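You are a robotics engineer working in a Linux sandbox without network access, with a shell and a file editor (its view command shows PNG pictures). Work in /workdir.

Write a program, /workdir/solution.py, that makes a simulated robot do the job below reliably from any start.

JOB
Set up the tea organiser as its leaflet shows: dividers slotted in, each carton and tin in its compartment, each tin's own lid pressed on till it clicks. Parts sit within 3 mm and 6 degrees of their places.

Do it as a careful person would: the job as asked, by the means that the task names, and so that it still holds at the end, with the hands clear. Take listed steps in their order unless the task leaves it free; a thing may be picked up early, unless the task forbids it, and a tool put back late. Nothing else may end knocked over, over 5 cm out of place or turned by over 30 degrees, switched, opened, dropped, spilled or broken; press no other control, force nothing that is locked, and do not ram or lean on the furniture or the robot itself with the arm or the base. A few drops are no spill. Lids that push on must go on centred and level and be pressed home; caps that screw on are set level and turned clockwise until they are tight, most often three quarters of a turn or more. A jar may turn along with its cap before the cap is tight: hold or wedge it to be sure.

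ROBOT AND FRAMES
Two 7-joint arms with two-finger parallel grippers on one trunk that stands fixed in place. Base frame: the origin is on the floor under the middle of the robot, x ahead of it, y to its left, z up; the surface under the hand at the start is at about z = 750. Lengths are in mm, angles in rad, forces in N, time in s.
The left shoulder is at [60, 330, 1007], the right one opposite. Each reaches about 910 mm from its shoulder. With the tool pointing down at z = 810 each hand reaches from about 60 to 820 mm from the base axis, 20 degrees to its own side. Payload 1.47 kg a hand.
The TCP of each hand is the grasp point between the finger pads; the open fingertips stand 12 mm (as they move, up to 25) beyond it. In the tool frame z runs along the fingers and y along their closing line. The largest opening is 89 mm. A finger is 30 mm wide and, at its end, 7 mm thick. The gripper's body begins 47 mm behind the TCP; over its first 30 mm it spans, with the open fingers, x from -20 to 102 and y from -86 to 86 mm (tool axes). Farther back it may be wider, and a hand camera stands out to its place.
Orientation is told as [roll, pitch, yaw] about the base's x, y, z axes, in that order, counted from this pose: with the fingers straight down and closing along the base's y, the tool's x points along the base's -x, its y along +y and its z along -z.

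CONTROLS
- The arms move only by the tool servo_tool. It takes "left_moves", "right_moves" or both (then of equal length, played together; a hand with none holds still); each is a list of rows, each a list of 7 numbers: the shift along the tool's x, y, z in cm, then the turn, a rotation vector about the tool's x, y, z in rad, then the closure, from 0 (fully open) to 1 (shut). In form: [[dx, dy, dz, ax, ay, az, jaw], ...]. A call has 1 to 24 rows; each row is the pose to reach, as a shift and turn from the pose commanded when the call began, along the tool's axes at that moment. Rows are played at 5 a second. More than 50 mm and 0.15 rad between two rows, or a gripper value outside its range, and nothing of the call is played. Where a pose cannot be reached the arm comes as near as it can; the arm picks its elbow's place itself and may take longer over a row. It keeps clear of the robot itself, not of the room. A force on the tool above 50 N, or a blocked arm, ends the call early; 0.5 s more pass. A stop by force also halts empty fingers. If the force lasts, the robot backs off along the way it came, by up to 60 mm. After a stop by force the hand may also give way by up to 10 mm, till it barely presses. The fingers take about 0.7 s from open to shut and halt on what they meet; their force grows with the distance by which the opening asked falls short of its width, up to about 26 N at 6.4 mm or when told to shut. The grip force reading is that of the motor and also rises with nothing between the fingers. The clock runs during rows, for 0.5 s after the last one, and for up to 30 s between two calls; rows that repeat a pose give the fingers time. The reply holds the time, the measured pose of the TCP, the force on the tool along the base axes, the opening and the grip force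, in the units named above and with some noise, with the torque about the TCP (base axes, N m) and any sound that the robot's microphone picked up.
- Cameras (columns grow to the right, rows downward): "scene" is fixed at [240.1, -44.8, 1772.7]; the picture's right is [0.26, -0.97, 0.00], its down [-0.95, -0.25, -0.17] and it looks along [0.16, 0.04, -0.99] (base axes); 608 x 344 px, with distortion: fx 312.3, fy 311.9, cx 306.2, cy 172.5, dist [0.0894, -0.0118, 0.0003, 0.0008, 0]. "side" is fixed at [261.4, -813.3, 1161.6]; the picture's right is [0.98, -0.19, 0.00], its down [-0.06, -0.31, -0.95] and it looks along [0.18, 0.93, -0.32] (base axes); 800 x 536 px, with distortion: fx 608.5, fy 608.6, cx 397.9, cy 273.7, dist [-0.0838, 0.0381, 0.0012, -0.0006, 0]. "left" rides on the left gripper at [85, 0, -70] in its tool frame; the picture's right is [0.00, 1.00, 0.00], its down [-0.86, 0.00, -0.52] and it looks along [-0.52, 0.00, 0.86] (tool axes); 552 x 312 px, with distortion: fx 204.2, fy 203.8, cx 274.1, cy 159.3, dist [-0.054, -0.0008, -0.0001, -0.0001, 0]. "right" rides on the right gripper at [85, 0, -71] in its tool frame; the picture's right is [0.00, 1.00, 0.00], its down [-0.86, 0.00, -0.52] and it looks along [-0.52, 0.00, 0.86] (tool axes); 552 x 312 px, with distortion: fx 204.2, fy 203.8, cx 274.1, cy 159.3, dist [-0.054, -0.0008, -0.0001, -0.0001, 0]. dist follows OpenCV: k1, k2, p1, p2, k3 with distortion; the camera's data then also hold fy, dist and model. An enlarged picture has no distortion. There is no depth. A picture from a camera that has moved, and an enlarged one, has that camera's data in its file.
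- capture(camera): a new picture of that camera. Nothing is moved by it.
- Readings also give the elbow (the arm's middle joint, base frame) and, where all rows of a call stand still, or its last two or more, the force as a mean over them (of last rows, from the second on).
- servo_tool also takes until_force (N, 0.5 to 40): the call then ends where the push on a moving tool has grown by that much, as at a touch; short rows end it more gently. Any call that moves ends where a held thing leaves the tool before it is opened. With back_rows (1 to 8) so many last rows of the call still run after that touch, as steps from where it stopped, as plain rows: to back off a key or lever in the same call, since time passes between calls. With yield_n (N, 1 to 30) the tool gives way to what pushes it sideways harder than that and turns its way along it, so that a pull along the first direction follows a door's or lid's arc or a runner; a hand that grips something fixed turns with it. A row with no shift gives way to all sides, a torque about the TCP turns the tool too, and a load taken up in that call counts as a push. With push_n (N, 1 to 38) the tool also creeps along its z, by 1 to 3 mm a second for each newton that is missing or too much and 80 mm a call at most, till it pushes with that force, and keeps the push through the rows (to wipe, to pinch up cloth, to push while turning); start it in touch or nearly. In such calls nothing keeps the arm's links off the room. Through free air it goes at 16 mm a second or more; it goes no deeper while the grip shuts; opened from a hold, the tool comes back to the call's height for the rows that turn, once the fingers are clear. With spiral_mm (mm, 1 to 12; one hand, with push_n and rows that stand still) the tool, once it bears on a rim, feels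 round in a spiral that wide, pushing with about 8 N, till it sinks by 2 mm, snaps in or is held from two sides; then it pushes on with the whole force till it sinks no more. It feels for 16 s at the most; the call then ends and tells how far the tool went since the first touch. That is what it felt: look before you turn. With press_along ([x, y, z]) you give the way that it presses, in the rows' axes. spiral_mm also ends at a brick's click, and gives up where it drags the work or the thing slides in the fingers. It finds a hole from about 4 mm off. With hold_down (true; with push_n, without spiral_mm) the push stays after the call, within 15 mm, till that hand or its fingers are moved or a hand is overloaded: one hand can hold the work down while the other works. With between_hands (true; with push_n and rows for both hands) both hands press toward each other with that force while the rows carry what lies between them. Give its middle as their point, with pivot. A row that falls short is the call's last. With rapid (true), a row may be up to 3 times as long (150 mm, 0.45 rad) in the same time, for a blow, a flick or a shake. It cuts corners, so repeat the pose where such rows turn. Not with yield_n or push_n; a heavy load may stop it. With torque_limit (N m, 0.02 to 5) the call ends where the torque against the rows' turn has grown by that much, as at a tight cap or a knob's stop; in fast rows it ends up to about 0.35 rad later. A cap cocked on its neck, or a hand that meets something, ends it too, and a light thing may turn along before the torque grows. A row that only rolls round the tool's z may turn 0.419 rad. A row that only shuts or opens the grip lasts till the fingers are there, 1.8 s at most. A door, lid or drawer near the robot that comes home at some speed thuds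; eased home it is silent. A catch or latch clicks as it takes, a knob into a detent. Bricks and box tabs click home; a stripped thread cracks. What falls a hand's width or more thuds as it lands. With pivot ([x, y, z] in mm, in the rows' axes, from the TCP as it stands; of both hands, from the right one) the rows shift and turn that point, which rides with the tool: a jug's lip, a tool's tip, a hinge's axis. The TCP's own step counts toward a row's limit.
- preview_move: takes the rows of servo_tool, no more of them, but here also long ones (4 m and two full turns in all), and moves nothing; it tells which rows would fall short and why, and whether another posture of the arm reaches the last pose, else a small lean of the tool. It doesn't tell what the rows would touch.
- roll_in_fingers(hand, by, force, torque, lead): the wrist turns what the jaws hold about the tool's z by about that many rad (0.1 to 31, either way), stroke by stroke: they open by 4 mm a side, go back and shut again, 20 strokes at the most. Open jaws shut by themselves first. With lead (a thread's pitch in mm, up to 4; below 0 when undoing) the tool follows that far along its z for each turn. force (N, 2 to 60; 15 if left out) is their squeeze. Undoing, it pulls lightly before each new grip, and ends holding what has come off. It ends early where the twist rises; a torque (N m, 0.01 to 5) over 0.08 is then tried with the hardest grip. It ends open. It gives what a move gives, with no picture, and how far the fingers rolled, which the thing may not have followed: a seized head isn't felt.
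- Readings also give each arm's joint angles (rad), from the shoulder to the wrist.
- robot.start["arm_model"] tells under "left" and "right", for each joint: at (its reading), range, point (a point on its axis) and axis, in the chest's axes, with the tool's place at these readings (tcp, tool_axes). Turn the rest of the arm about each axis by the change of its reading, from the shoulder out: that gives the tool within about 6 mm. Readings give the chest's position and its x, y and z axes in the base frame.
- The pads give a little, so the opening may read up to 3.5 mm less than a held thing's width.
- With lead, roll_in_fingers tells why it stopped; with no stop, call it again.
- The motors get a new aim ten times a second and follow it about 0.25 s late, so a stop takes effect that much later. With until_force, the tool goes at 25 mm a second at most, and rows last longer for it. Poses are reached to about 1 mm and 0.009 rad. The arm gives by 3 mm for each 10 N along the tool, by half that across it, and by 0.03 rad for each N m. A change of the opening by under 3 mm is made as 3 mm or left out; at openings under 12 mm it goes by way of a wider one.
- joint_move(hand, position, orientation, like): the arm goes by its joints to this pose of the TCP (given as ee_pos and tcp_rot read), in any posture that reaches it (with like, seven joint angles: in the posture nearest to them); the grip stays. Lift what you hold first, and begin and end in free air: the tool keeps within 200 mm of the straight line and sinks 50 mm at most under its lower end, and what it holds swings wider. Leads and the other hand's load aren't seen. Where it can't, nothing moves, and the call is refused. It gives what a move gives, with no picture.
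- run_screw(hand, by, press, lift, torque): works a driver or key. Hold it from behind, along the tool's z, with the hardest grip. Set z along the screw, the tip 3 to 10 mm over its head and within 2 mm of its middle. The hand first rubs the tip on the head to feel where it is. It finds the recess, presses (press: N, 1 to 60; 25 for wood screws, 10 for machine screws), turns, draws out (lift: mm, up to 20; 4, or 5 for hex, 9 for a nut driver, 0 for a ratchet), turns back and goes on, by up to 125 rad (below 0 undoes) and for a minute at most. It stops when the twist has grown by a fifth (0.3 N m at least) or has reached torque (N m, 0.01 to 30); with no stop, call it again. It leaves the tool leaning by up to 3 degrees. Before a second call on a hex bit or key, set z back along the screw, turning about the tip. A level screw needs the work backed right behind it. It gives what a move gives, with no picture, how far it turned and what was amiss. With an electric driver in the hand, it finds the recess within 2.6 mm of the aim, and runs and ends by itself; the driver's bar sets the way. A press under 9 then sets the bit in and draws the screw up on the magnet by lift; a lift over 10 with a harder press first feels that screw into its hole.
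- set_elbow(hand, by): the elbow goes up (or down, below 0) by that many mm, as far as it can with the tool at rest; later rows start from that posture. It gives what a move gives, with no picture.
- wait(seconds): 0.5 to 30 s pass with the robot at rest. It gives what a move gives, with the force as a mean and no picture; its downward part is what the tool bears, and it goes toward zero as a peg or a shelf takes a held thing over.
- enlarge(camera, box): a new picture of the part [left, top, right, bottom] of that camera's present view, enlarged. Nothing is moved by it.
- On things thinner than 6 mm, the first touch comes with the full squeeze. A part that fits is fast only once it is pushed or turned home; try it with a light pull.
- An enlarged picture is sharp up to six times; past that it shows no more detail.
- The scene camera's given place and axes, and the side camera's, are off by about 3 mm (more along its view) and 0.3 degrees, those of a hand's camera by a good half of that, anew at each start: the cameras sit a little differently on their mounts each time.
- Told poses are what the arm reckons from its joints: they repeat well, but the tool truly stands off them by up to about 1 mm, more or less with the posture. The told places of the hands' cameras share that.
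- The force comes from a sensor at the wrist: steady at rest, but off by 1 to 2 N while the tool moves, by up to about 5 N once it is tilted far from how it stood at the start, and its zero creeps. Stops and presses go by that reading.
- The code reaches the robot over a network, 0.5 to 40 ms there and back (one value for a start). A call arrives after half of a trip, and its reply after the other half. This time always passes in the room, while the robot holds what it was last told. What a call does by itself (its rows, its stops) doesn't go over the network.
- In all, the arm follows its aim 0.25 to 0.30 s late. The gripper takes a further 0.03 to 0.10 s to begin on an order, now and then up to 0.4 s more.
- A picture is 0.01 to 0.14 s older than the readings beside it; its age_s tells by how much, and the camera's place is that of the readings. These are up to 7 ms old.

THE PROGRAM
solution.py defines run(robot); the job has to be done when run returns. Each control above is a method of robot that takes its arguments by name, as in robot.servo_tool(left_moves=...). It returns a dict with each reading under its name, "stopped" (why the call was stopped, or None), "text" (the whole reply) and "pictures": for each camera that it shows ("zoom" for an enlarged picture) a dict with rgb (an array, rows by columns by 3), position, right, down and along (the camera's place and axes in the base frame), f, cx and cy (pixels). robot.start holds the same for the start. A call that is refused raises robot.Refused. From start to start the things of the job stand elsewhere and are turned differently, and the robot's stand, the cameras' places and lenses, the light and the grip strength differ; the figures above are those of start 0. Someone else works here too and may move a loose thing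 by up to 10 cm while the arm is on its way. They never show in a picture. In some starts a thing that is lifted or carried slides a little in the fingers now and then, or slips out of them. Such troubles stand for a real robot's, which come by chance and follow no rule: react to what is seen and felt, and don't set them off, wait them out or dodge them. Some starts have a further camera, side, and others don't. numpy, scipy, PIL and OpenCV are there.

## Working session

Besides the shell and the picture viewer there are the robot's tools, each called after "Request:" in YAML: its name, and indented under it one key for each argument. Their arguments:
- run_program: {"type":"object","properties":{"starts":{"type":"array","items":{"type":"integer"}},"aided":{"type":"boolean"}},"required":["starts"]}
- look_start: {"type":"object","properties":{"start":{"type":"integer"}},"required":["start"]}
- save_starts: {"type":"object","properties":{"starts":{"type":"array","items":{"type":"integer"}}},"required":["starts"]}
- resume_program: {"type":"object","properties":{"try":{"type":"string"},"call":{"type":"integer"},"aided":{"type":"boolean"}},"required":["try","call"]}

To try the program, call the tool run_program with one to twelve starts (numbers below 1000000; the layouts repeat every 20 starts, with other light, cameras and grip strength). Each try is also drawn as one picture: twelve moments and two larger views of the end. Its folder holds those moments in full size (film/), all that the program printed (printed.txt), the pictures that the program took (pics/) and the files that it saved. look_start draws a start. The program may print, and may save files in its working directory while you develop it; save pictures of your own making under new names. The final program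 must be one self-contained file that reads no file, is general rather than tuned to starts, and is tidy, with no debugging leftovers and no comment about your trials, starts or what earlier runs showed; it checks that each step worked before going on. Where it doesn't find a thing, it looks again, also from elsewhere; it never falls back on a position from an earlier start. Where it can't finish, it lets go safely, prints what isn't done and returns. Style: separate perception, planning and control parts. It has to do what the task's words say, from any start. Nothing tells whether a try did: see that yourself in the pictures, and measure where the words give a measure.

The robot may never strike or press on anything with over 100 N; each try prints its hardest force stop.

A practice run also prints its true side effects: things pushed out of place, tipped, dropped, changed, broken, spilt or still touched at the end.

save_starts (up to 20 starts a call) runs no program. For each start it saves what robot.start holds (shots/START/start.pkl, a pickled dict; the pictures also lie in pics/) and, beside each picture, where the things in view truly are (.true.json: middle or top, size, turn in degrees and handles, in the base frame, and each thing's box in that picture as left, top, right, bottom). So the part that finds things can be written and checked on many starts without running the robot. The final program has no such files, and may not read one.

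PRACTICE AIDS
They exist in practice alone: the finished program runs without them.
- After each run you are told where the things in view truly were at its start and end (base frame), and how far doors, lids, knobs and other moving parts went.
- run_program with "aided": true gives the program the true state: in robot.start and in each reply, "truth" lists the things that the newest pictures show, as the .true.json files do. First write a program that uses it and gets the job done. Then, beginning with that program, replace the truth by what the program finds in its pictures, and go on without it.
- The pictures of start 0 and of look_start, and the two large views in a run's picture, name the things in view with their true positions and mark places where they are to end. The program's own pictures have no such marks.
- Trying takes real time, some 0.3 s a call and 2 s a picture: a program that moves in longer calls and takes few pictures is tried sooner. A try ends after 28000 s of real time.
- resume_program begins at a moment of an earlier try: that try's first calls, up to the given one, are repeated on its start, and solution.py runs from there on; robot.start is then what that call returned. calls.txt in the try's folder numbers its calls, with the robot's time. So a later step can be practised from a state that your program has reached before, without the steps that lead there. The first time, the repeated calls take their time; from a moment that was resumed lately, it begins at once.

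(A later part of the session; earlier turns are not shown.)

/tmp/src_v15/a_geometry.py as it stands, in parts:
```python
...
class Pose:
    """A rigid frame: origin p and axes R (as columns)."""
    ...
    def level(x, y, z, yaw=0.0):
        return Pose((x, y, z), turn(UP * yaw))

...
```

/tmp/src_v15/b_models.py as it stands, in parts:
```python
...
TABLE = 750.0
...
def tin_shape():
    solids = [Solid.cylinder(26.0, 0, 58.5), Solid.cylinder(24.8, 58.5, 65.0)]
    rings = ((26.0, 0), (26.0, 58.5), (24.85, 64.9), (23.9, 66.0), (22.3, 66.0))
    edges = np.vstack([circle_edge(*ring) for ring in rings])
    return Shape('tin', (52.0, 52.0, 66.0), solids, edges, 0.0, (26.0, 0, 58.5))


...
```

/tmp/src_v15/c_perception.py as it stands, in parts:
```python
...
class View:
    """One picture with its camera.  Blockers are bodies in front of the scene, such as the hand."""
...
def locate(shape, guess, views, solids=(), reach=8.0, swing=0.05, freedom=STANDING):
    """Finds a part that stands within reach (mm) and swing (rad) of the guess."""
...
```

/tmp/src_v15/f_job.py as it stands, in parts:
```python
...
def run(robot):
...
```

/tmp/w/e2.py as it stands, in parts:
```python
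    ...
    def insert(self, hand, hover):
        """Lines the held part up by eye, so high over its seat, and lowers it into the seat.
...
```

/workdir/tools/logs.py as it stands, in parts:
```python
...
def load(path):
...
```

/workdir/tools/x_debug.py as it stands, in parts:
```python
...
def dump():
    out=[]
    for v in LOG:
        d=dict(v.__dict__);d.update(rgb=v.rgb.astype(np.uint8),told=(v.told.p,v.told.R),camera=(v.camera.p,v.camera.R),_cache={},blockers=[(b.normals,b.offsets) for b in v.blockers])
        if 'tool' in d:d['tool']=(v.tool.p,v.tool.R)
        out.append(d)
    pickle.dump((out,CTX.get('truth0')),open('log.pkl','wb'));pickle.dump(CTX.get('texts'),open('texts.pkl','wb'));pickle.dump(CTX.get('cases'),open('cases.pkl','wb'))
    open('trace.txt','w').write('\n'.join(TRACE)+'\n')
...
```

View /workdir/runs/062_start120/film.png

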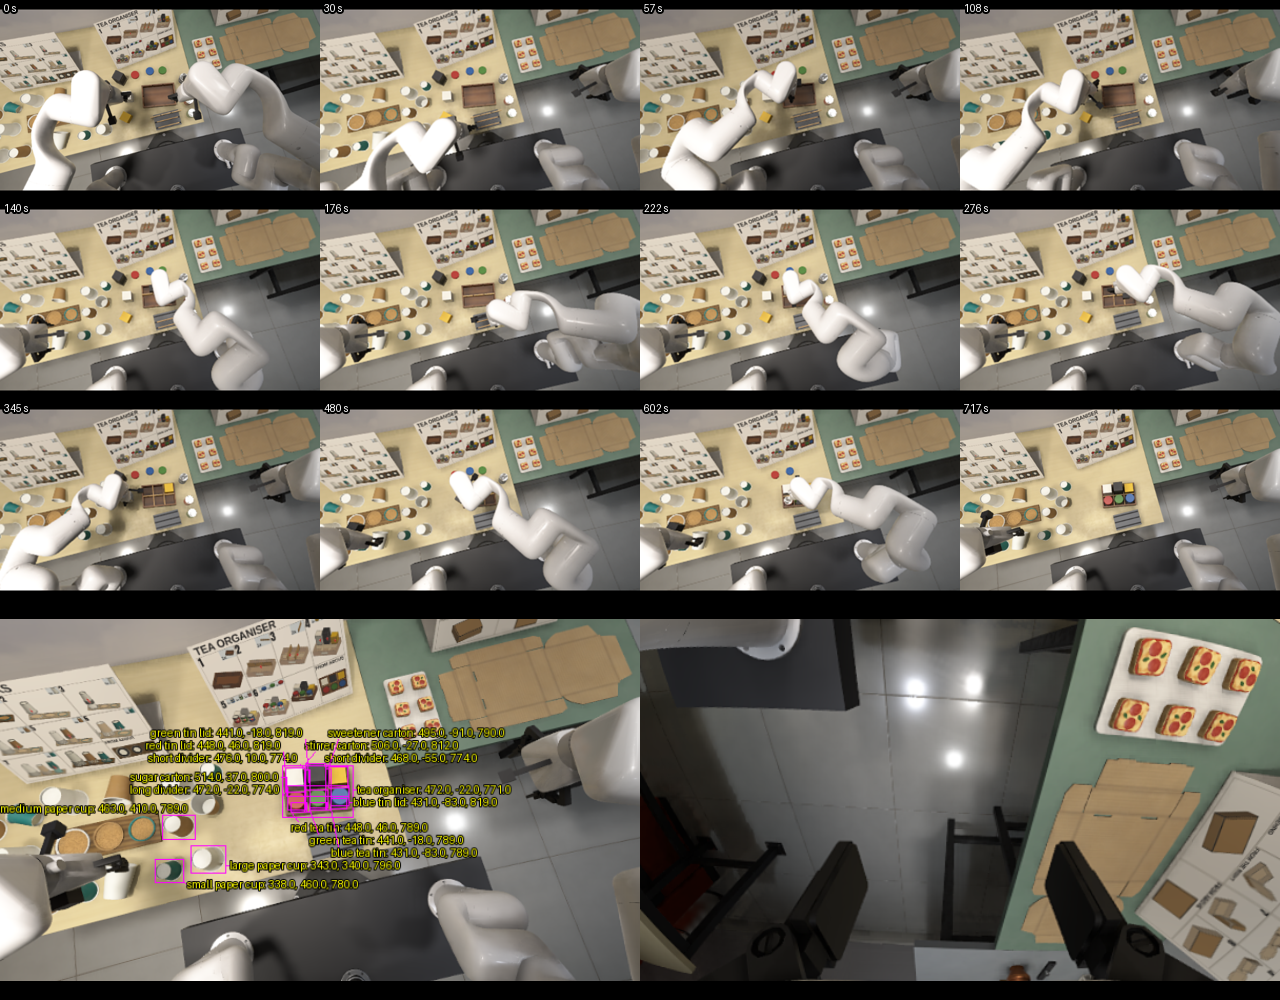

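```bash
cd /workdir && sed -n 255,345p runs/062_start120/calls.txt | cut -c1-200; ls runs/062_start120/pics | grep png | tr '\n' ' '; cat tools/mont.py; cat tools/x_debug.py
```

```text
255 378.5 s enlarge
256 381.7 s servo_tool
257 381.7 s enlarge
258 381.8 s enlarge
259 384.0 s servo_tool
260 387.1 s servo_tool
261 388.2 s servo_tool
262 389.4 s servo_tool
263 390.5 s servo_tool
264 390.6 s enlarge
265 390.9 s enlarge
266 392.0 s servo_tool
267 394.0 s joint_move
268 394.1 s enlarge
269 397.1 s joint_move
270 397.1 s enlarge
271 400.3 s joint_move
272 400.4 s enlarge
273 405.6 s joint_move
274 409.1 s joint_move
275 409.1 s enlarge
276 412.4 s joint_move
277 412.4 s enlarge
278 413.7 s servo_tool
279 418.4 s servo_tool
280 418.4 s enlarge
281 420.3 s servo_tool
282 421.5 s servo_tool
283 426.9 s servo_tool
284 428.5 s servo_tool
285 428.6 s enlarge
286 429.2 s enlarge
287 430.6 s servo_tool
288 434.6 s servo_tool
289 434.6 s enlarge
290 435.2 s enlarge
291 437.5 s servo_tool
292 440.1 s servo_tool
293 441.3 s servo_tool
294 442.7 s servo_tool
295 443.8 s servo_tool
296 443.9 s enlarge
297 444.1 s enlarge
298 449.2 s joint_move
299 449.2 s enlarge
300 454.9 s joint_move
301 454.9 s enlarge
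302 458.0 s joint_move
303 458.0 s enlarge
304 461.4 s joint_move
305 461.5 s enlarge
306 463.0 s servo_tool
307 467.5 s servo_tool
308 467.6 s enlarge
309 468.9 s servo_tool
310 470.0 s servo_tool
311 471.7 s servo_tool
312 472.8 s servo_tool
313 478.2 s servo_tool
314 480.0 s servo_tool
315 480.0 s enlarge
316 480.6 s enlarge
317 483.8 s servo_tool
318 483.9 s enlarge
319 483.9 s enlarge
320 486.1 s servo_tool
321 488.7 s servo_tool
322 489.8 s servo_tool
323 491.2 s servo_tool
324 492.6 s servo_tool
325 492.6 s enlarge
326 492.8 s enlarge
327 495.5 s joint_move
328 495.5 s enlarge
329 498.6 s joint_move
330 498.6 s enlarge
331 504.7 s joint_move
332 504.7 s enlarge
333 511.7 s joint_move
334 511.8 s enlarge
335 517.0 s joint_move
336 517.0 s enlarge
337 518.3 s servo_tool
338 522.9 s servo_tool
339 522.9 s enlarge
340 524.7 s servo_tool
341 526.4 s servo_tool
342 531.2 s servo_tool
343 531.2 s enlarge
344 531.8 s enlarge
345 533.2 s servo_tool
000_left.png 000_right.png 000_scene.png 000_side.png 003_zoom.png 006_right.png 009_right.png 013_left.png 016_left.png 020_zoom.png 025_zoom.png 029_zoom.png 034_zoom.png 041_zoom.png 045_zoom.png 050_zoom.png 055_zoom.png 062_zoom.png 064_zoom.png 067_zoom.png 071_zoom.png 075_zoom.png 089_zoom.png 090_zoom.png 091_zoom.png 093_zoom.png 094_zoom.png 095_zoom.png 097_zoom.png 099_zoom.png 101_zoom.png 112_zoom.png 113_zoom.png 116_zoom.png 119_zoom.png 121_zoom.png 123_zoom.png 127_zoom.png 142_zoom.png 143_zoom.png 144_zoom.png 146_zoom.png 147_zoom.png 148_zoom.png 150_zoom.png 152_zoom.png 154_zoom.png 156_zoom.png 158_zoom.png 161_zoom.png 171_zoom.png 172_zoom.png 174_zoom.png 178_zoom.png 193_zoom.png 194_zoom.png 195_zoom.png 197_zoom.png 198_zoom.png 199_zoom.png 201_zoom.png 203_zoom.png 213_zoom.png 214_zoom.png 218_zoom.png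 220_zoom.png 222_zoom.png 227_zoom.png 230_zoom.png 240_zoom.png 241_zoom.png 244_zoom.png 245_zoom.png 247_zoom.png 254_zoom.png 255_zoom.png 257_zoom.png 260_zoom.png 266_zoom.png 267_zoom.png 270_zoom.png 271_zoom.png 277_zoom.png 278_zoom.png 280_zoom.png 284_zoom.png 290_zoom.png 291_zoom.png 293_zoom.png 294_zoom.png 301_zoom.png 302_zoom.png 305_zoom.png 307_zoom.png 309_zoom.png 313_zoom.png 315_zoom.png 318_zoom.png 324_zoom.png 325_zoom.png 328_zoom.png 329_zoom.png 335_zoom.png 336_zoom.png 338_zoom.png 341_zoom.png 343_zoom.png 345_zoom.png 348_zoom.png 356_zoom.png 357_zoom.png 359_zoom.png 360_zoom.png 366_zoom.png 367_zoom.png 369_zoom.png 371_zoom.png 373_zoom.png 376_zoom.png 378_zoom.png 381_zoom.png 385_zoom.png 386_zoom.png 389_zoom.png 390_zoom.png 392_zoom.png 399_zoom.png 400_zoom.png 403_zoom.png 405_zoom.png 407_zoom.png 409_zoom.png 413_zoom.png 419_zoom.png 420_zoom.png 421_zoom.png 423_zoom.png 436_zoom.png 437_zoom.png 440_zoom.png 443_zoom.png 448_zoom.png 449_zoom.png 450_zoom.png 452_zoom.png 465_zoom.png 466_zoom.png 469_zoom.png 472_zoom.png 479_zoom.png 480_zoom.png 481_zoom.png 483_zoom.png 495_zoom.png 496_zoom.png 499_zoom.png 502_zoom.png 504_zoom.png import sys, cv2, numpy as np
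# usage: mont.py out cols scale files...
out,cols,sc=sys.argv[1],int(sys.argv[2]),float(sys.argv[3])
ims=[cv2.imread(f) for f in sys.argv[4:]]
ims=[cv2.resize(i,None,fx=sc,fy=sc,interpolation=cv2.INTER_CUBIC if sc>1 else cv2.INTER_AREA) for i in ims]
H=max(i.shape[0] for i in ims);W=max(i.shape[1] for i in ims)
rows=(len(ims)+cols-1)//cols
M=np.zeros((rows*H,cols*W,3),np.uint8)
for k,i in enumerate(ims):
    r,c=divmod(k,cols); M[r*H:r*H+i.shape[0],c*W:c*W+i.shape[1]]=i
    cv2.putText(M,sys.argv[4+k].split('/')[-1][:-4],(c*W+4,r*H+14),0,0.45,(0,255,255),1)
cv2.imwrite(out,M)
import pickle, traceback, sys, time as _time
np.set_printoptions(precision=2,suppress=True,linewidth=200)
LOG=[];TRACE=[];CTX={'n':0}
def tr(*a): TRACE.append('%d t%.0f '%(CTX['n'],CTX.get('clock',0))+' '.join(str(x) for x in a))
def ps(p): return None if p is None else '(%.1f %.1f %.1f|%.1f t%.1f)'%(*p.p,np.degrees(p.yaw),np.degrees(np.arccos(np.clip(p.R[2,2],-1,1))))
def fmt(x):
    if isinstance(x,Pose): return ps(x)
    if isinstance(x,Part): return x.name+str(ps(x.pose))
    if isinstance(x,Fit): return 'fit%s s%.2f n%d'%(ps(x.pose),x.support,x.count)
    if isinstance(x,Plan): return 'plan %s w%.0f gap %.1f grip%s dir%s'%('RL'[x.arm.side>0],x.width,x.gap,ps(x.grip),x.grip.R[:,2])
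    if isinstance(x,Hand): return x.name
    if isinstance(x,(float,np.floating)): return '%.2f'%x
    if isinstance(x,tuple): return ' '.join(fmt(y) for y in x)
    if isinstance(x,(bool,np.bool_,str,int,type(None),np.ndarray)): return str(x)
    return ''
def spy(owner,name):
    f=owner[name] if isinstance(owner,dict) else getattr(owner,name)
    def g(*a,**k):
        try: r=f(*a,**k)
        except Setback as e: tr(name,*[fmt(x) for x in a if isinstance(x,(Part,Hand))],'SETBACK',e);raise
        tr(name,*[fmt(x) for x in a if isinstance(x,(Part,Hand))],'->',fmt(r));return r
    if isinstance(owner,dict): owner[name]=g
    else: setattr(owner,name,staticmethod(g) if isinstance(vars(owner)[name],staticmethod) else g)
class Proxy:
    def __init__(s,r): s.r=r;s.start=r.start;s.Refused=r.Refused
    def __getattr__(s,n):
        def g(**k):
            fake=n=='servo_tool' and CTX.get('drop') and CTX['drop'](k)
            try: r=getattr(s.r,n)(**k)
            except s.Refused as e: tr('SETBACK refused',n,k.get('position'),str(e)[:200]);raise
            if fake: r['stopped']='(harness) the held thing left the tool'
            CTX['n']+=1;CTX['clock']=r.get('clock',0);CTX['truth']=r.get('truth',CTX.get('truth'))
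            if n=='wait': tr('   wait',*[r[h+k] for h in('left','right') for k in('_contact_force','_moment')])
            if n in('servo_tool','joint_move'):
                h=k.get('hand') or ('left' if 'left_moves' in k else 'right');t=r['text'];i=t.lower().find('heard')
                tr('  ',n[0],h[0],len(k.get(h+'_moves',[])),{a:b for a,b in k.items() if a[-5:]!='moves' and n[0]=='s'} or '',r[h+'_ee_pos'],r[h+'_tcp_rot'],'w',r[h+'_grip_width'],'F',r[h+'_contact_force'],r[h+'_moment'],'q',np.round(r[h+'_joint angles'],1)[[0,1,2,6]],'OUT' if 'out of reach' in t else '',(r['stopped'] or '')[:110],t[i:i+90].split('\n')[0] if i>=0 else '')
                CTX.setdefault('texts',{})[CTX['n']]=t
            return r
        return g
_View=View.__init__
def _vi(s,*a,**k):
    _View(s,*a,**k);s.call=CTX['n'];s.hand=None;s.tag='';LOG.append(s)
    if len(LOG)>12: LOG[-12]._cache={}
    if len(LOG)>45: LOG[-45].rgb=LOG[-45].rgb.astype(np.uint8);LOG[-45]._cache={}
View.__init__=_vi
_look=Hand.look
def _lk(s,*a,**k):
    v=_look(s,*a,**k);v.hand=s.name;v.tool=s.pose;v.tag=sys._getframe(1).f_code.co_name;v.truth=CTX.get('truth');v.load=s.load and (s.load.p,s.load.R);return v
Hand.look=_lk
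def dump():
    out=[]
    for v in LOG:
        d=dict(v.__dict__);d.update(rgb=v.rgb.astype(np.uint8),told=(v.told.p,v.told.R),camera=(v.camera.p,v.camera.R),_cache={},blockers=[(b.normals,b.offsets) for b in v.blockers])
        if 'tool' in d:d['tool']=(v.tool.p,v.tool.R)
        out.append(d)
    pickle.dump((out,CTX.get('truth0')),open('log.pkl','wb'));pickle.dump(CTX.get('texts'),open('texts.pkl','wb'));pickle.dump(CTX.get('cases'),open('cases.pkl','wb'))
    open('trace.txt','w').write('\n'.join(TRACE)+'\n')
for n in ('sight','find','find_front'): spy(Scene,n)
spy(Hand,'lift_free')
for n in [k for k in vars(Job) if k[0]!='_' and k not in('hand_for','hand_of','other','hand_near','loaded_hand','overview','seat_pose','sighted_seat_pose','next_move','measure_load','finish','work')]: spy(Job,n)
for n in ('locate_held','calibrate','read_label','plan_move','plan_rescue','plan_set_down','plan_handover'): spy(globals(),n)
_steer=Hand.steer
def _st(hand,misfit,*a):
    def m():
        e=misfit();tr('   misfit',e*[1,1,1,1e3,1e3,1e3]);return e
    return _steer(hand,m,*a)
Hand.steer=_st
_nm=Job.next_move
def nm(s,part):
    try: return _nm(s,part)
    except Setback as e: tr('MOVE FAILED',part.name,e);raise
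Job.next_move=nm
_rf=Scene.refind
def rf(s,part,views,area,**k):
    pk=lambda p:p and (p.p,p.R)
    case=dict(calls=[v.call for v in views],part=part.name,area=area,poses={q.name:pk(q.pose) for q in s.parts},holders={q.name:q.holder and q.holder.name for q in s.parts},table=(s.table.normals,s.table.offsets),clutter=s.clutter,truth=CTX.get('truth'))
    t0=_time.process_time();r=_rf(s,part,views,area,**k);c=part.pose@part.shape.middle;t=truth_of(part,c)
    tr('REFIND',fmt(part),r,'in',part.holder and part.holder.name,'%.0fs'%(_time.process_time()-t0),*(['err',(c-t['centre']).round(1),'true',t['centre'],t.get('yaw'),t.get('tilt')] if t else []))
    case['found']=pk(part.pose) if r else None;CTX.setdefault('cases',[]).append(case);return r
Scene.refind=rf
def truth_of(part,near):
    words=part.name.split();ts=[t for t in CTX.get('truth') or [] if (part.kind=='divider' and ' '.join(words[-2:]) in t['name']) or (part.kind!='divider' and words[0] in t['name'] and t['name'].endswith(words[-1]))]
    return min(ts,key=lambda t:np.linalg.norm(t['centre']-near)) if ts else None
_ml=Job.measure_load
def ml(hand):
    part=hand.part;before=hand.load;r=_ml(hand);c=hand.pose@hand.load@part.shape.middle;t=truth_of(part,c)
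    tr('   LOAD',part.name,'change',(before.twist_to(hand.load)*[1,1,1,57,57,57]).round(1),*(['err',(c-t['centre']).round(1),'tilt',t['tilt'],round(np.degrees((hand.pose@hand.load).tilt),1)] if t else []));return r
Job.measure_load=staticmethod(ml)
def grade(T):
    o=[t for t in T if t['name']=='tea organiser'][0];O=Pose.level(*o['centre'][:2],0,np.radians(o['yaw'])).inverse();out=[];worst=[0,0]
    want={'long divider':(0,0,774,0,180),'short divider':(32.5,0,774,90,180),'sugar carton':(-65,32.5,800,0,90),'stirrer carton':(0,32.5,812,0,90),'sweetener carton':(65,32.5,790,0,90)}
    for c,x in(('red',-65),('green',0),('blue',65)): want[c+' tea tin']=(x,-32.5,789,0,360);want[c+' tin lid']=(x,-32.5,819,0,1e-6)
    for t in T:
        if t['name'] in want:
            *p,yaw,per=want[t['name']];q=O@t['centre']
            if t['name'][:5]=='short': q[0]=abs(q[0])
            d=np.linalg.norm(q-p);a=max(abs(wrap(t['yaw']-o['yaw']-yaw,per)),t['tilt']);worst=np.maximum(worst,(d,a));out.append(t['name'])
            if d>2.2 or a>3.5 or abs(q-p)[2]>1.1: print('OFF',t['name'],(q-p).round(1),a)
    print('GRADE n',len(out),'worst %.1f mm %.0f deg'%tuple(worst))
_ck=Job.check
def ck(s,hand,part):
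    _ck(s,hand,part);T=CTX.get('truth') or [];o=[t for t in T if t['name']=='tea organiser'];t=truth_of(part,part.pose.p)
    if o and t:
        O=Pose.level(*o[0]['centre'][:2],0,np.radians(o[0]['yaw'])).inverse();m=(s.scene.organiser.pose.inverse()@part.pose).p[:2]
        pl=(s.scene.organiser.pose.inverse()@part.home.pose@part.place).p[:2]
        tr('CHECK',part.name,part.kind,'seen',(m-pl).round(1),'true',((O@t['centre'])[:2]-pl).round(1),'doubt',part.doubted)
Job.check=ck
_run=run
def run(robot):
    CTX['truth0']=robot.start.get('truth');t=_time.time()
    try:
        _run(Proxy(robot))
        if CTX['truth0']: grade(robot.capture(camera='scene')['truth'])
    except Exception: print(traceback.format_exc()[-400:])
    finally: dump();print(*[x[:130].replace('MOVE FAILED ','') for x in TRACE if 'FAILED' in x][:5],sep='\n');print('calls',CTX['n'],'setbacks',sum('FAILED' in x for x in TRACE),'real %.0f'%(_time.time()-t))
```

```bash
cd /workdir/runs/062_start120/pics && mkdir -p /tmp/v && python3 /workdir/tools/mont.py /tmp/v/m.png 6 0.42 $(for n in 301 302 305 307 309 313 315 318 324 325 328 329 335 336 338 341 343 345 348 356 357 359 360 366 367 369 371 373 376 378; do echo ${n}_zoom.png; done); python3 -c "
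import cv2;print(cv2.imread('/tmp/v/m.png').shape)"
```

```text
(660, 1392, 3)
```

View /tmp/v/m.png

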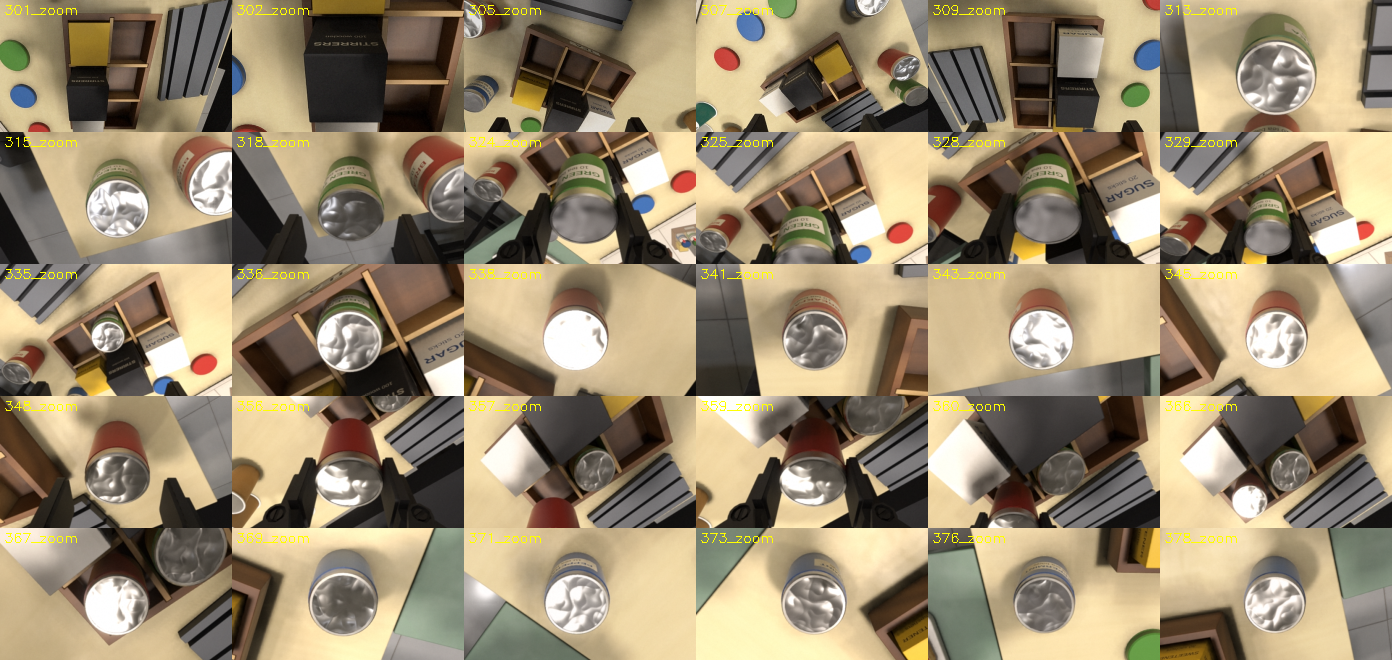

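```bash
cd /workdir/runs/062_start120/pics && python3 /workdir/tools/mont.py /tmp/v/m.png 3 0.9 $(for n in 369 371 373 376 378 381; do echo ${n}_zoom.png; done); cat 369_zoom.json; sed -n 1,140p /workdir/src/c_perception.py
```

```text
{"position": [622.2, -176.6, 1019.4], "right": [0.2636, -0.9646, 0.0015], "down": [-0.8261, -0.2249, 0.5167], "along": [-0.4981, -0.1375, -0.8561], "f": 709.7, "cx": 269.1, "cy": 300.3, "age_s": 0.033}from b_models import *
# ======================================================================================
# Perception
# ======================================================================================

WORK_AREA = np.array([(170.0, -440.0), (820.0, 420.0)])
STANDING = np.array([30, 30, 1.0, 0.002, 0.002, 0.5])     # how far a fit may stray from its guess
HELD = np.array([3, 3, 3, 0.02, 0.02, 0.02])
HELD_FAST = np.array([3, 3, 1, 1e-4, 1e-4, 0.02])
HELD_EDGE_ON = np.array([3, 1, 0.01, 1e-4, 1e-4, 0.02])
ANY_WAY = np.array([8, 8, 8, 0.2, 0.2, 0.2])
FLAT = np.array([8, 8, 1, 1e-4, 1e-4, 0.2])
FAR = 2000.0
GREYS = ('white', 'black', 'metal')
TABLE_TINT = np.array([0.09, -0.26])                      # log of red/green and blue/green


def ramp(value, low, high):
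    return np.clip((value - low) / (high - low), 0, 1)


def colour_match(colour, tone):
    """From 0 to 1, how well tones (redness, blueness, lightness against the table's) fit a colour."""
    red, blue, light = np.moveaxis(tone, -1, 0)
    neutral = ramp(abs(red + 0.04), 0.13, 0.09) * ramp(abs(blue - 0.15), 0.23, 0.17)
    dark, lit = ramp(light - 2.2 * blue, -0.95, -1.15), ramp(light, -0.9, -0.7)
    warmth = red + 0.5 * blue                              # the same for a wood in light and in shade
    rules = {
        'red': lambda: ramp(red, 0.3, 0.42) * ramp(blue, -0.3, -0.2),
        'green': lambda: ramp(red, -0.15, -0.25) * ramp(blue, -0.02, -0.12),
        'blue': lambda: ramp(blue, 0.34, 0.42) * ramp(red, -0.1, -0.17),
        'yellow': lambda: ramp(blue, -0.35, -0.5) * ramp(abs(red - 0.12), 0.22, 0.14),
        'white': lambda: neutral * (1 - dark) * ramp(blue, 0.06, 0.11),
        'black': lambda: neutral * dark,
        'metal': lambda: neutral * ramp(blue, 0.06, 0.11),
        'walnut': lambda: ramp(abs(warmth - 0.2), 0.115, 0.085) * ramp(abs(blue + 0.12), 0.38, 0.3),
        'pine': lambda: ramp(abs(warmth - 0.072), 0.055, 0.032) * ramp(abs(blue + 0.14), 0.28, 0.2),
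        'table': lambda: ramp(np.hypot(red, blue * 0.7), 0.11, 0.07) * ramp(blue, 0.095, 0.06) * lit,
        'mat': lambda: ramp(np.hypot(red + 0.3, blue - 0.1), 0.14, 0.09) * lit,
    }
    return rules[colour]()


class View:
    """One picture with its camera.  Blockers are bodies in front of the scene, such as the hand."""

    def __init__(self, picture, told=None, correction=np.zeros(6), blockers=(), table_tone=None):
        axes = np.column_stack([picture['right'], picture['down'], picture['along']])
        self.told = told or Pose(picture['position'], Rotation.from_matrix(axes).as_matrix())
        self.camera = self.told.nudged(correction)
        self.focal = np.array([picture['f'], picture.get('fy', picture['f'])])
        self.centre = np.array([picture['cx'], picture['cy']])
        self.radial = np.asarray(picture.get('dist', (0.0, 0.0)))[:2]
        self.rgb = np.asarray(picture['rgb'], np.float32)
        self.size = np.array(self.rgb.shape[1::-1])
        self.blockers = list(blockers)
        self.table_tone = table_tone
        self._cache = {}

    def project(self, points, camera=None):
        camera = camera or self.camera
        local = (points - camera.p) @ camera.R
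        flat = local[..., :2] / np.maximum(local[..., 2:], 1e-3)
        r2 = np.minimum((flat ** 2).sum(axis=-1, keepdims=True), 4.0)
        return self.centre + self.focal * flat * (1 + self.radial[0] * r2 + self.radial[1] * r2 ** 2)

    def pixels_per_mm(self, point):
        return self.focal[0] / max(30.0, (point - self.camera.p) @ self.camera.R[:, 2])

    def contains(self, pixels, margin=2):
        return ((pixels >= margin) & (pixels <= self.size - 1 - margin)).all(axis=-1)

    def sees(self, points, solids=()):
        seen = self.contains(self.project(points), 4)
        for solid in (*self.blockers, *solids):
            seen[seen] = solid.entry(self.camera.p, points[seen]) > 1
        return seen

    @staticmethod
    def sample(image, pixels):
        table = pixels.reshape(len(pixels), -1, 2).astype(np.float32)
        values = cv2.remap(image, table, None, cv2.INTER_LINEAR, borderMode=cv2.BORDER_REPLICATE)
        return values.reshape(pixels.shape[:-1] + image.shape[2:])

    def cached(self, key, make):
        if key not in self._cache:
            self._cache[key] = make()
        return self._cache[key]

    def raw_tone(self):
        red, green, blue = np.log(cv2.GaussianBlur(self.rgb, (0, 0), 0.8) + 2).transpose(2, 0, 1)
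        return np.dstack([red - green, blue - green, np.maximum(np.maximum(red, blue), green)])

    def measure_table_tone(self):
        """The commonest table-like tone of the work area, which takes out the camera's cast."""
        spots = grid(np.arange(280, 680, 6.0), np.arange(-230, 280, 6.0), [TABLE]).reshape(-1, 3)
        tones = self.sample(self.raw_tone(), self.project(spots[self.sees(spots)]))
        tones = tones[tones[:, 2] > np.percentile(tones[:, 2], 45)]
        tint = TABLE_TINT
        for radius in (0.16, 0.1, 0.06, 0.05):
            gaps = np.linalg.norm(tones[:, :2] - tint, axis=1)
            near = tones[gaps <= max(radius, gaps.min())]
            tint = np.median(near[:, :2], axis=0)
        return np.array([*tint, np.median(near[:, 2]) - max(tint[0], 0)], np.float32)

    def mask(self, colour):
        tone = self.cached('tone', lambda: self.cached('raw', self.raw_tone) - self.table_tone)
        return self.cached(colour, lambda: colour_match(colour, tone).astype(np.float32))

    def surface(self, part):
        """Which pixels look like the part."""
        mask = self.mask(part.colour)
        return np.maximum(mask, self.mask('metal')) if part.kind == 'tin' else mask

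    def depth(self, solids):
        """For each pixel, the depth of the nearest of the solids, or FAR."""
        coarse = grid(np.arange(0, self.size[1] + 3, 3.0), np.arange(0, self.size[0] + 3, 3.0))
        bent = flat = (coarse[..., ::-1] - self.centre) / self.focal
        for _ in range(5):
            r2 = (flat ** 2).sum(axis=-1, keepdims=True)
            flat = bent / (1 + self.radial[0] * r2 + self.radial[1] * r2 ** 2)
        ends = self.camera @ (FAR * np.dstack([flat, np.ones(flat.shape[:2])]))
        depth = (FAR * first_hit(solids, self.camera.p, ends)).astype(np.float32)
        return depth.repeat(3, axis=0).repeat(3, axis=1)[1:self.size[1] + 1, 1:self.size[0] + 1]

    def silhouette(self, solids):
        return (self.depth(solids) < FAR).astype(np.float32)

    def clear(self, pixels):
        """Whether the pixels show the scene, being in the picture and not behind a blocker."""
        blocked = self.cached('blocked', lambda: self.silhouette(self.blockers))
        return self.contains(pixels) & (self.sample(blocked, pixels) < 0.5)

    def edge_field(self, blur):
        """The direction of edges as a doubled angle, about equally strong for all clear edges."""
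        def make():
            smooth = np.log(cv2.GaussianBlur(self.rgb, (0, 0), max(0.7, 0.6 * blur)) + 20)
            dy, dx = np.gradient(smooth, axis=(0, 1))
            xx, yy, xy = (dx * dx).sum(axis=2), (dy * dy).sum(axis=2), (dx * dy).sum(axis=2)
            floor = (0.07 / max(1.0, 0.6 * blur)) ** 2
```

View /tmp/v/m.png

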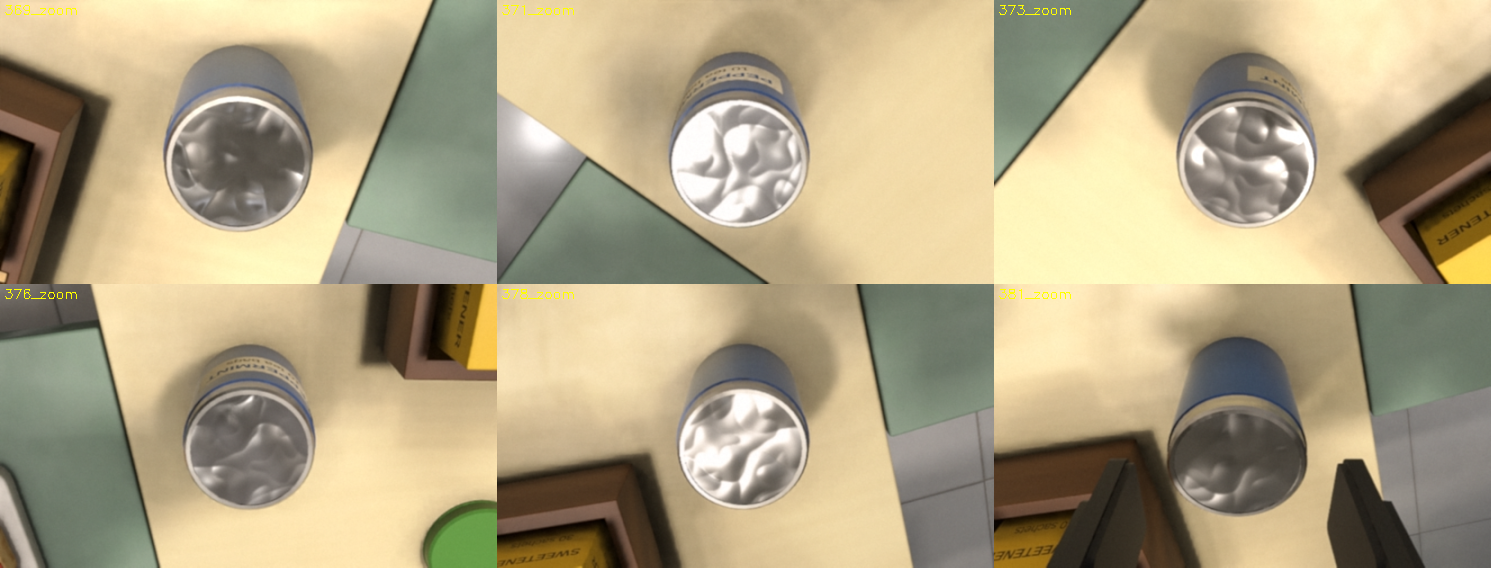

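```bash
cd /workdir && ls runs/*/log.pkl | wc -l; du -sh runs; df -h /workdir /tmp | tail -2; ls /tmp/*.py /tmp/w/*.py /tmp/w/*.pkl /tmp/*.pkl 2>/dev/null | tr '\n' ' '; ls shots | tr '\n' ' '; grep -n "def tin_shape" -A28 src/b_models.py; sed -n 1,40p src/b_models.py; grep -n "def look" -A32 src/e_control.py; nproc
```

```text
113
14G	runs
/dev/vda        252G   17G   65G  21% /
/dev/vda        252G   17G   65G  21% /
/tmp/a.py /tmp/a1.py /tmp/a2.pkl /tmp/a2.py /tmp/a3.py /tmp/b.py /tmp/c.py /tmp/cands.pkl /tmp/cases.pkl /tmp/cases_old.pkl /tmp/coll.py /tmp/drops.py /tmp/e.py /tmp/e1.py /tmp/e2.py /tmp/e3.py /tmp/e4.py /tmp/e5.py /tmp/e6.py /tmp/e7.py /tmp/e8.py /tmp/ends.pkl /tmp/meas.py /tmp/none_1707.pkl /tmp/none_1708.pkl /tmp/none_3309.pkl /tmp/none_3801.pkl /tmp/none_3802.pkl /tmp/none_4002.pkl /tmp/none_4303.pkl /tmp/prof.py /tmp/s1.py /tmp/s2.py /tmp/s3.py /tmp/solution_final_v14.py /tmp/solution_final_v15.py /tmp/solution_plain_v10.py /tmp/surveys.pkl /tmp/t1.py /tmp/t2.py /tmp/t3.py /tmp/t4.py /tmp/t5.py /tmp/t6.py /tmp/t7.py /tmp/t8.py /tmp/t_110.py /tmp/t_closed.py /tmp/t_d.py /tmp/t_ends.py /tmp/t_ends2.py /tmp/t_st.py /tmp/tones.pkl /tmp/v1.py /tmp/v2.py /tmp/v3.py /tmp/v4.py /tmp/w/e1.py /tmp/w/e2.py /tmp/w/e3.py /tmp/w/e4.py /tmp/w/h1.py /tmp/w/h2.py /tmp/w/h3.py /tmp/w/h4.py /tmp/w/h5.py /tmp/w/held.pkl /tmp/w/l1.py /tmp/x_probe2.py /tmp/x_probe3.py 0 1 10 11 12 13 14 15 16 17 18 19 2 20 21 22 23 24 25 26 27 28 29 3 30 31 32 33 34 35 36 37 38 39 4 5 6 7 8 9 142:def tin_shape():
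143-    solids = [Solid.cylinder(26.0, 0, 58.5), Solid.cylinder(24.8, 58.5, 65.0)]
144-    rings = ((26.0, 0), (26.0, 58.5), (24.85, 64.9), (23.9, 66.0), (22.3, 66.0))
145-    edges = np.vstack([circle_edge(*ring) for ring in rings])
146-    return Shape('tin', (52.0, 52.0, 66.0), solids, edges, 0.0, (26.0, 0, 58.5))
147-
148-
149-def lid_shape():
150-    edges = np.vstack([circle_edge(*ring) for ring in ((27.0, 0.3), (26.25, 9.4), (24.9, 11.2))])
151-    hollow = marks_around((0, -24.5, 3), (0, -15, 9.5), (0, 0.5, -0.85), 24)
152-    return Shape('lid', (55.0, 55.0, 11.0), [Solid.cylinder(26.2, 0, 9.6)], edges, 0.0, None, hollow)
153-
154-
155-def closed_tin_shape():
156-    tin, lid, seat = tin_shape(), lid_shape(), Pose(UP * LID_SEAT)
157-    solids = [tin.solids[0], lid.solids[0].placed(seat)]
158-    edges = np.vstack([circle_edge(26.0, 0), lid.edges + np.r_[seat.p, 0, 0, 0]])
159-    return Shape('closed tin', (55.0, 55.0, 70.0), solids, edges, 0.0, tin.barrel)
160-
161-
162-@dataclass(eq=False)
163-class Part:
164-    name: str
165-    shape: Shape
166-    colour: str
167-    home: 'Part' = None       # the part that the leaflet puts it in or on
168-    place: Pose = None        # where, in that part's frame
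169-    holder: 'Part' = None     # the part that it now sits in or on, if any
170-    pose: Pose = None         # where it was last seen, in the base frame; None while it is held
from a_geometry import *
# ======================================================================================
# Models: the kit, the leaflet's plan and the hand
# ======================================================================================

TABLE = 750.0
FLOOR, RIM = 6.0, 42.0        # heights of the organiser's floor and rim
PITCH = 65.0                  # from one compartment to the next
STAND_FLOOR, STAND_PITCH = 4.0, 35.0
DIVIDER_TOP = 4.82            # how wide a divider's top looks, between its rounded edges
NOTCH = 7.0                   # how wide a divider's notch looks
LID_SEAT = 59.0               # height of a lid's lower edge on its tin
LEAFLET_SLOPE = 2.0           # the leaflet's board leans back at least so far: rise over run
LABEL_SPAN = 1.15             # a tin's label reaches so far to either side of the tin's front


@dataclass(eq=False)
class Shape:
    """A part's form.  Its origin is the middle of its underside, z is up, -y is its front."""
    kind: str
    size: tuple
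    solids: list
    edges: np.ndarray
    symmetry: float           # the least turn that leaves the form as it was; 0 if it is round
    barrel: tuple = None      # radius, bottom and top of a tin's round wall
    marks: np.ndarray = None  # rows of two points and a normal: unlike spots that tell up from down
    top_run: float = None     # of a divider: from one end to where its top breaks off past the middle

    @property
    def middle(self):
        return UP * self.size[2] / 2

    def outline(self, eye):
        """The edges that a picture taken from the eye (in the part's frame) can show."""
        if self.barrel is None:
            return self.edges
        radius, bottom, top = self.barrel
        spread = np.arccos(radius / max(np.hypot(*eye[:2]), radius))
        sides = []
        for angle in np.arctan2(eye[1], eye[0]) + np.array([-spread, spread]):
73:    def look(self, points=None, at_load=False):
74-        """A picture from the hand's camera; with points, enlarged around them."""
75-        if points is None:
76-            picture = self.robot.capture(camera=self.name)['pictures'][self.name]
77-        else:
78-            box = frame_around(self.start_view, self.start_view.project(points, self.pose @ self.mount))
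79-            picture = self.robot.enlarge(camera=self.name, box=box)['pictures']['zoom']
80-        boxes = hand_boxes(self.width, camera=False, fingers=not (at_load and self.part.kind == 'divider'))
81-        blockers = [Solid.box(*box).placed(self.pose, 1.0) for box in boxes]
82-        if self.part and not at_load:
83-            blockers += [solid.placed(self.pose @ self.load, 0.7) for solid in self.part.shape.solids]
84-        return View(picture, self.pose @ self.mount, self.correction, blockers, self.table_tone)
85-
86-    # ---- Moving through free air --------------------------------------------------------
87-
88-    def follow(self, poses, speed=None, **options):
89-        """Goes straight from pose to pose, as far as it reaches.  Returns whether a force stopped it."""
90-        pace = LOADED_PACE if self.part else EMPTY_PACE
91-        waypoints, last = [], self.aim
92-        for pose in poses:
93-            twist = last.twist_to(pose)
94-            seconds = max(np.linalg.norm(twist[:3]) / (speed or pace[0]), np.linalg.norm(twist[3:]) / pace[1])
95-            count = int(seconds * ROWS_PER_SECOND) + 1
96-            waypoints += [last.nudged(twist * k / count) for k in range(1, count + 1)]
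97-            last = pose
98-        closure = float(np.clip(1 - self.opening / FULL_OPENING, 0, 1))
99-        self.parked = False
100-        while waypoints:
101-            batch, waypoints = waypoints[:MAX_ROWS], waypoints[MAX_ROWS:]
102-            rows = [[*map(float, self.aim.twist_to(pose) * ROW_UNITS), closure] for pose in batch]
103-            try:
104-                reply = self.robot.servo_tool(**{f'{self.name}_moves': rows}, **options)
105-            except self.robot.Refused as refusal:
2
```

```bash
cd /workdir && grep -n "def sight" -A22 src/c_perception.py; grep -n "^def locate(" -A22 src/c_perception.py; cat /tmp/w/l1.py | head -40; python3 - <<'EOF'
import json,glob
print(glob.glob('shots/0/*')+glob.glob('shots/0/pics/*'))
f=glob.glob('shots/0/**/*scene*.true.json',recursive=True)[0];d=json.load(open(f));print(type(d));print([t for t in (d if isinstance(d,list) else d['things']) if 'tea tin' in t['name']])
EOF
ls -d runs/* | awk -F/ '{print $2}' | while read r; do if [ ! -f runs/$r/log.pkl ]; then echo -n "$r "; fi; done
```

```text
744:    def sight(self, part, views):
745-        """Looks for an upright part close to where it should be.  Returns whether it is there.
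746-        Shade and glare may hide a colour; on the bare table a whole outline is proof enough."""
747-        solids = self.solids(part)
748-        fit = locate(part.shape, part.pose, views, solids, 8.0, 16 / part.shape.size[0])
749-        coloured = part.kind not in ('lid', 'carton') or colour_share(part, fit.pose, views, solids) > 0.2
750-        outlined = part.holder is None and fit.support > 0.9
751-        if fit.support < 0.55 or fit.count < 20 or not (coloured or outlined):
752-            return False
753-        if part.kind != 'divider' or part.holder is not part.home:      # else its grooves tell its place
754-            self.move(part, fit.pose.levelled(part.pose.p[2]))
755-        return True
756-
757-    def find(self, part, views, area=WORK_AREA):
758-        """Searches the area for a part that stands on the table."""
759-        fit = search(part, views, area, self.solids(part, *self.riders(part)), self.table)
760-        if fit is None or fit.support < 0.5:
761-            return False
762-        yaw = fit.pose.yaw
763-        if part.pose and part.shape.symmetry:
764-            yaw = part.pose.yaw + wrap(yaw - part.pose.yaw, part.shape.symmetry)
765-        self.move(part, Pose.level(*fit.pose.p[:2], TABLE, yaw))
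766-        return True
246:def locate(shape, guess, views, solids=(), reach=8.0, swing=0.05, freedom=STANDING):
247-    """Finds a part that stands within reach (mm) and swing (rad) of the guess."""
248-    step = max(1.5, reach / 6)
249-    span = np.arange(-np.ceil(reach / step), np.ceil(reach / step) + 0.5) * step
250-    turns = int(np.ceil(swing * shape.size[0] / 2 / step)) if shape.symmetry else 0
251-    poses = [Pose(guess.p, turn(UP * angle) @ guess.R)
252-             for angle in np.linspace(-swing, swing, 2 * turns + 1) * bool(turns)]
253-    start = best_of(shape, poses, grid(span, span, [0.0]).reshape(-1, 3), views, solids, step)
254-    fits = [refine(shape, pose, views, solids, freedom) for pose in (guess, start)]
255-    return max(fits, key=lambda fit: fit.support)
256-
257-
258-def colour_profile(view, strip):
259-    """The mean colour of each row of a strip of points, on a logarithmic scale."""
260-    return np.log(view.sample(view.rgb, view.project(strip)).mean(axis=1) + 25)
261-
262-
263-def colour_change(profile, blur):
264-    """How fast the colour changes from each row of a profile to the next."""
265-    return np.linalg.norm(ndimage.gaussian_filter1d(profile, blur, axis=0, order=1), axis=1)
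266-
267-
268-def top_sides(top, view):
import sys;sys.path.insert(0,'/workdir/tools')
from t_cases import *
cs=pickle.load(open('/workdir/runs/033_start43/cases.pkl','rb'));L,_=pickle.load(open('/workdir/runs/033_start43/log.pkl','rb'))
c=[c for c in cs if c['part']=='green lid'][0];c['views']=[d for d in L if d['call'] in c['calls'] and d['tag'] in('look_around','overview')];c['id']='x'
S,p,V=build(c);tin=p.home;print(tin.pose.p,tin.holder.name,[ (t['name'],t['centre'],t['foot_top_z']) for t in c['truth'] if 'green' in t['name']])
seat=tin.pose@p.place
e=Evidence(p,V,c['area'],S)
for dz in (0,-1.5):
  for dx in (0,):
    f=locate(p.shape,seat.shifted(UP*dz),V,S.solids(p),8.0,0.3);print(f.pose.p,f.support,f.count,e.merit_of(f.pose))
print(one(c))
ims=[]
for v in V:
    im=img(v);dots(im,visible_edges(v,p.shape,f.pose,S.solids(p))[1]);ims.append(im)
mont(ims,3)
['shots/0/start.pkl', 'shots/0/pics', 'shots/0/pics/000_scene.png', 'shots/0/pics/000_left.json', 'shots/0/pics/000_left.png', 'shots/0/pics/000_side.true.json', 'shots/0/pics/000_scene.json', 'shots/0/pics/000_scene.true.json', 'shots/0/pics/000_right.true.json', 'shots/0/pics/000_right.png', 'shots/0/pics/000_left.true.json', 'shots/0/pics/000_side.json', 'shots/0/pics/000_right.json', 'shots/0/pics/000_side.png']
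<class 'dict'>
[{'name': 'red tea tin', 'centre': [396.0, -194.0, 783.0], 'size': [52.0, 52.0, 66.0], 'yaw': -86.0, 'tilt': 0, 'foot_top_z': [750.0, 816.0], 'box': [354, 181, 374, 199]}, {'name': 'green tea tin', 'centre': [315.0, -190.0, 783.0], 'size': [52.0, 52.0, 66.0], 'yaw': -168.0, 'tilt': 0, 'foot_top_z': [750.0, 816.0], 'box': [347, 206, 367, 224]}, {'name': 'blue tea tin', 'centre': [541.0, -197.0, 783.0], 'size': [52.0, 52.0, 66.0], 'yaw': -113.0, 'tilt': 0, 'foot_top_z': [750.0, 816.0], 'box': [365, 138, 386, 155]}]
019_start3 020_start3 021_start3 022_start10 022_start14 022_start16 022_start17 022_start19 022_start8 025_start0 031_start28 042_start69 042_start70 042_start71 042_start72 042_start73 042_start74 044_start70 047_start81 048_start81 049_start81 050_start81 055_start88 058_start100 058_start101 058_start102 058_start103 058_start104 059_start105 059_start106 059_start107 059_start108 059_start109 059_start110 060_start110 061_start111 061_start112 061_start113 061_start114 061_start115 061_start116 062_start117 062_start118 062_start119 062_start120 062_start121 062_start122 
```

```bash
cd /workdir && cat > tools/t_label_collect.py <<'EOF'
import sys,glob,json,os,re
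sys.path.insert(0,'/workdir/tools')
from logs import *
from multiprocessing import Pool
def tins_of(k):
    out={}
    for f in glob.glob('/workdir/shots/%d/pics/*.true.json'%(k%20))+glob.glob('/workdir/shots/%d/pics/*.true.json'%(k%20+20)):
        for t in json.load(open(f))['things']:
            if 'tea tin' in t['name']: out[t['name']]=t
    return list(out.values())
SH=tin_shape()
def one(run):
    k=int(run.split('start')[1]);T=tins_of(k);res=[]
    for f in sorted(glob.glob(run+'/pics/*_zoom.json')):
        d=json.load(open(f));p=np.array(d['position'])
        if not(985<p[2]<1060 and d['f']>560): continue
        for t in T:
            c=np.array(t['centre']);loc=np.array([d['right'],d['down'],d['along']])@(c-p)
            px=np.array([d['cx'],d['cy']])+d['f']*loc[:2]/loc[2]
            if loc[2]>0 and np.linalg.norm(px-(276,156))<45:
                rgb=cv2.imread(f[:-4]+'png')[...,::-1].copy();v=View(dict(d,rgb=rgb))
                fit=locate(SH,Pose.level(*c[:2],TABLE,0),[v],(),8.0,0.3)
                if fit.support>0.8 and np.linalg.norm(fit.pose.p[:2]-c[:2])<5:
                    res.append(dict(run=os.path.basename(run),n=int(os.path.basename(f)[:3]),pic=dict(d,rgb=rgb),t=t,p=np.r_[fit.pose.p[:2],TABLE],fz=fit.pose.p[2],support=fit.support))
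    return res
if __name__=='__main__':
    runs=sorted(glob.glob('/workdir/runs/*_start*'))
    with Pool(2) as P: R=sum(P.map(one,runs,1),[])
    pickle.dump(R,open('/tmp/w/label_views.pkl','wb'));print(len(R),len({(r['run'],r['t']['name']) for r in R}))
EOF
python3 -c "
import json;d=json.load(open('/workdir/shots/0/pics/000_scene.true.json'));print(d.keys())"; time python3 tools/t_label_collect.py
```

```text
dict_keys(['time_s', 'things'])
999 345
real	1m3.568s
user	1m47.710s
sys	0m10.931s
```

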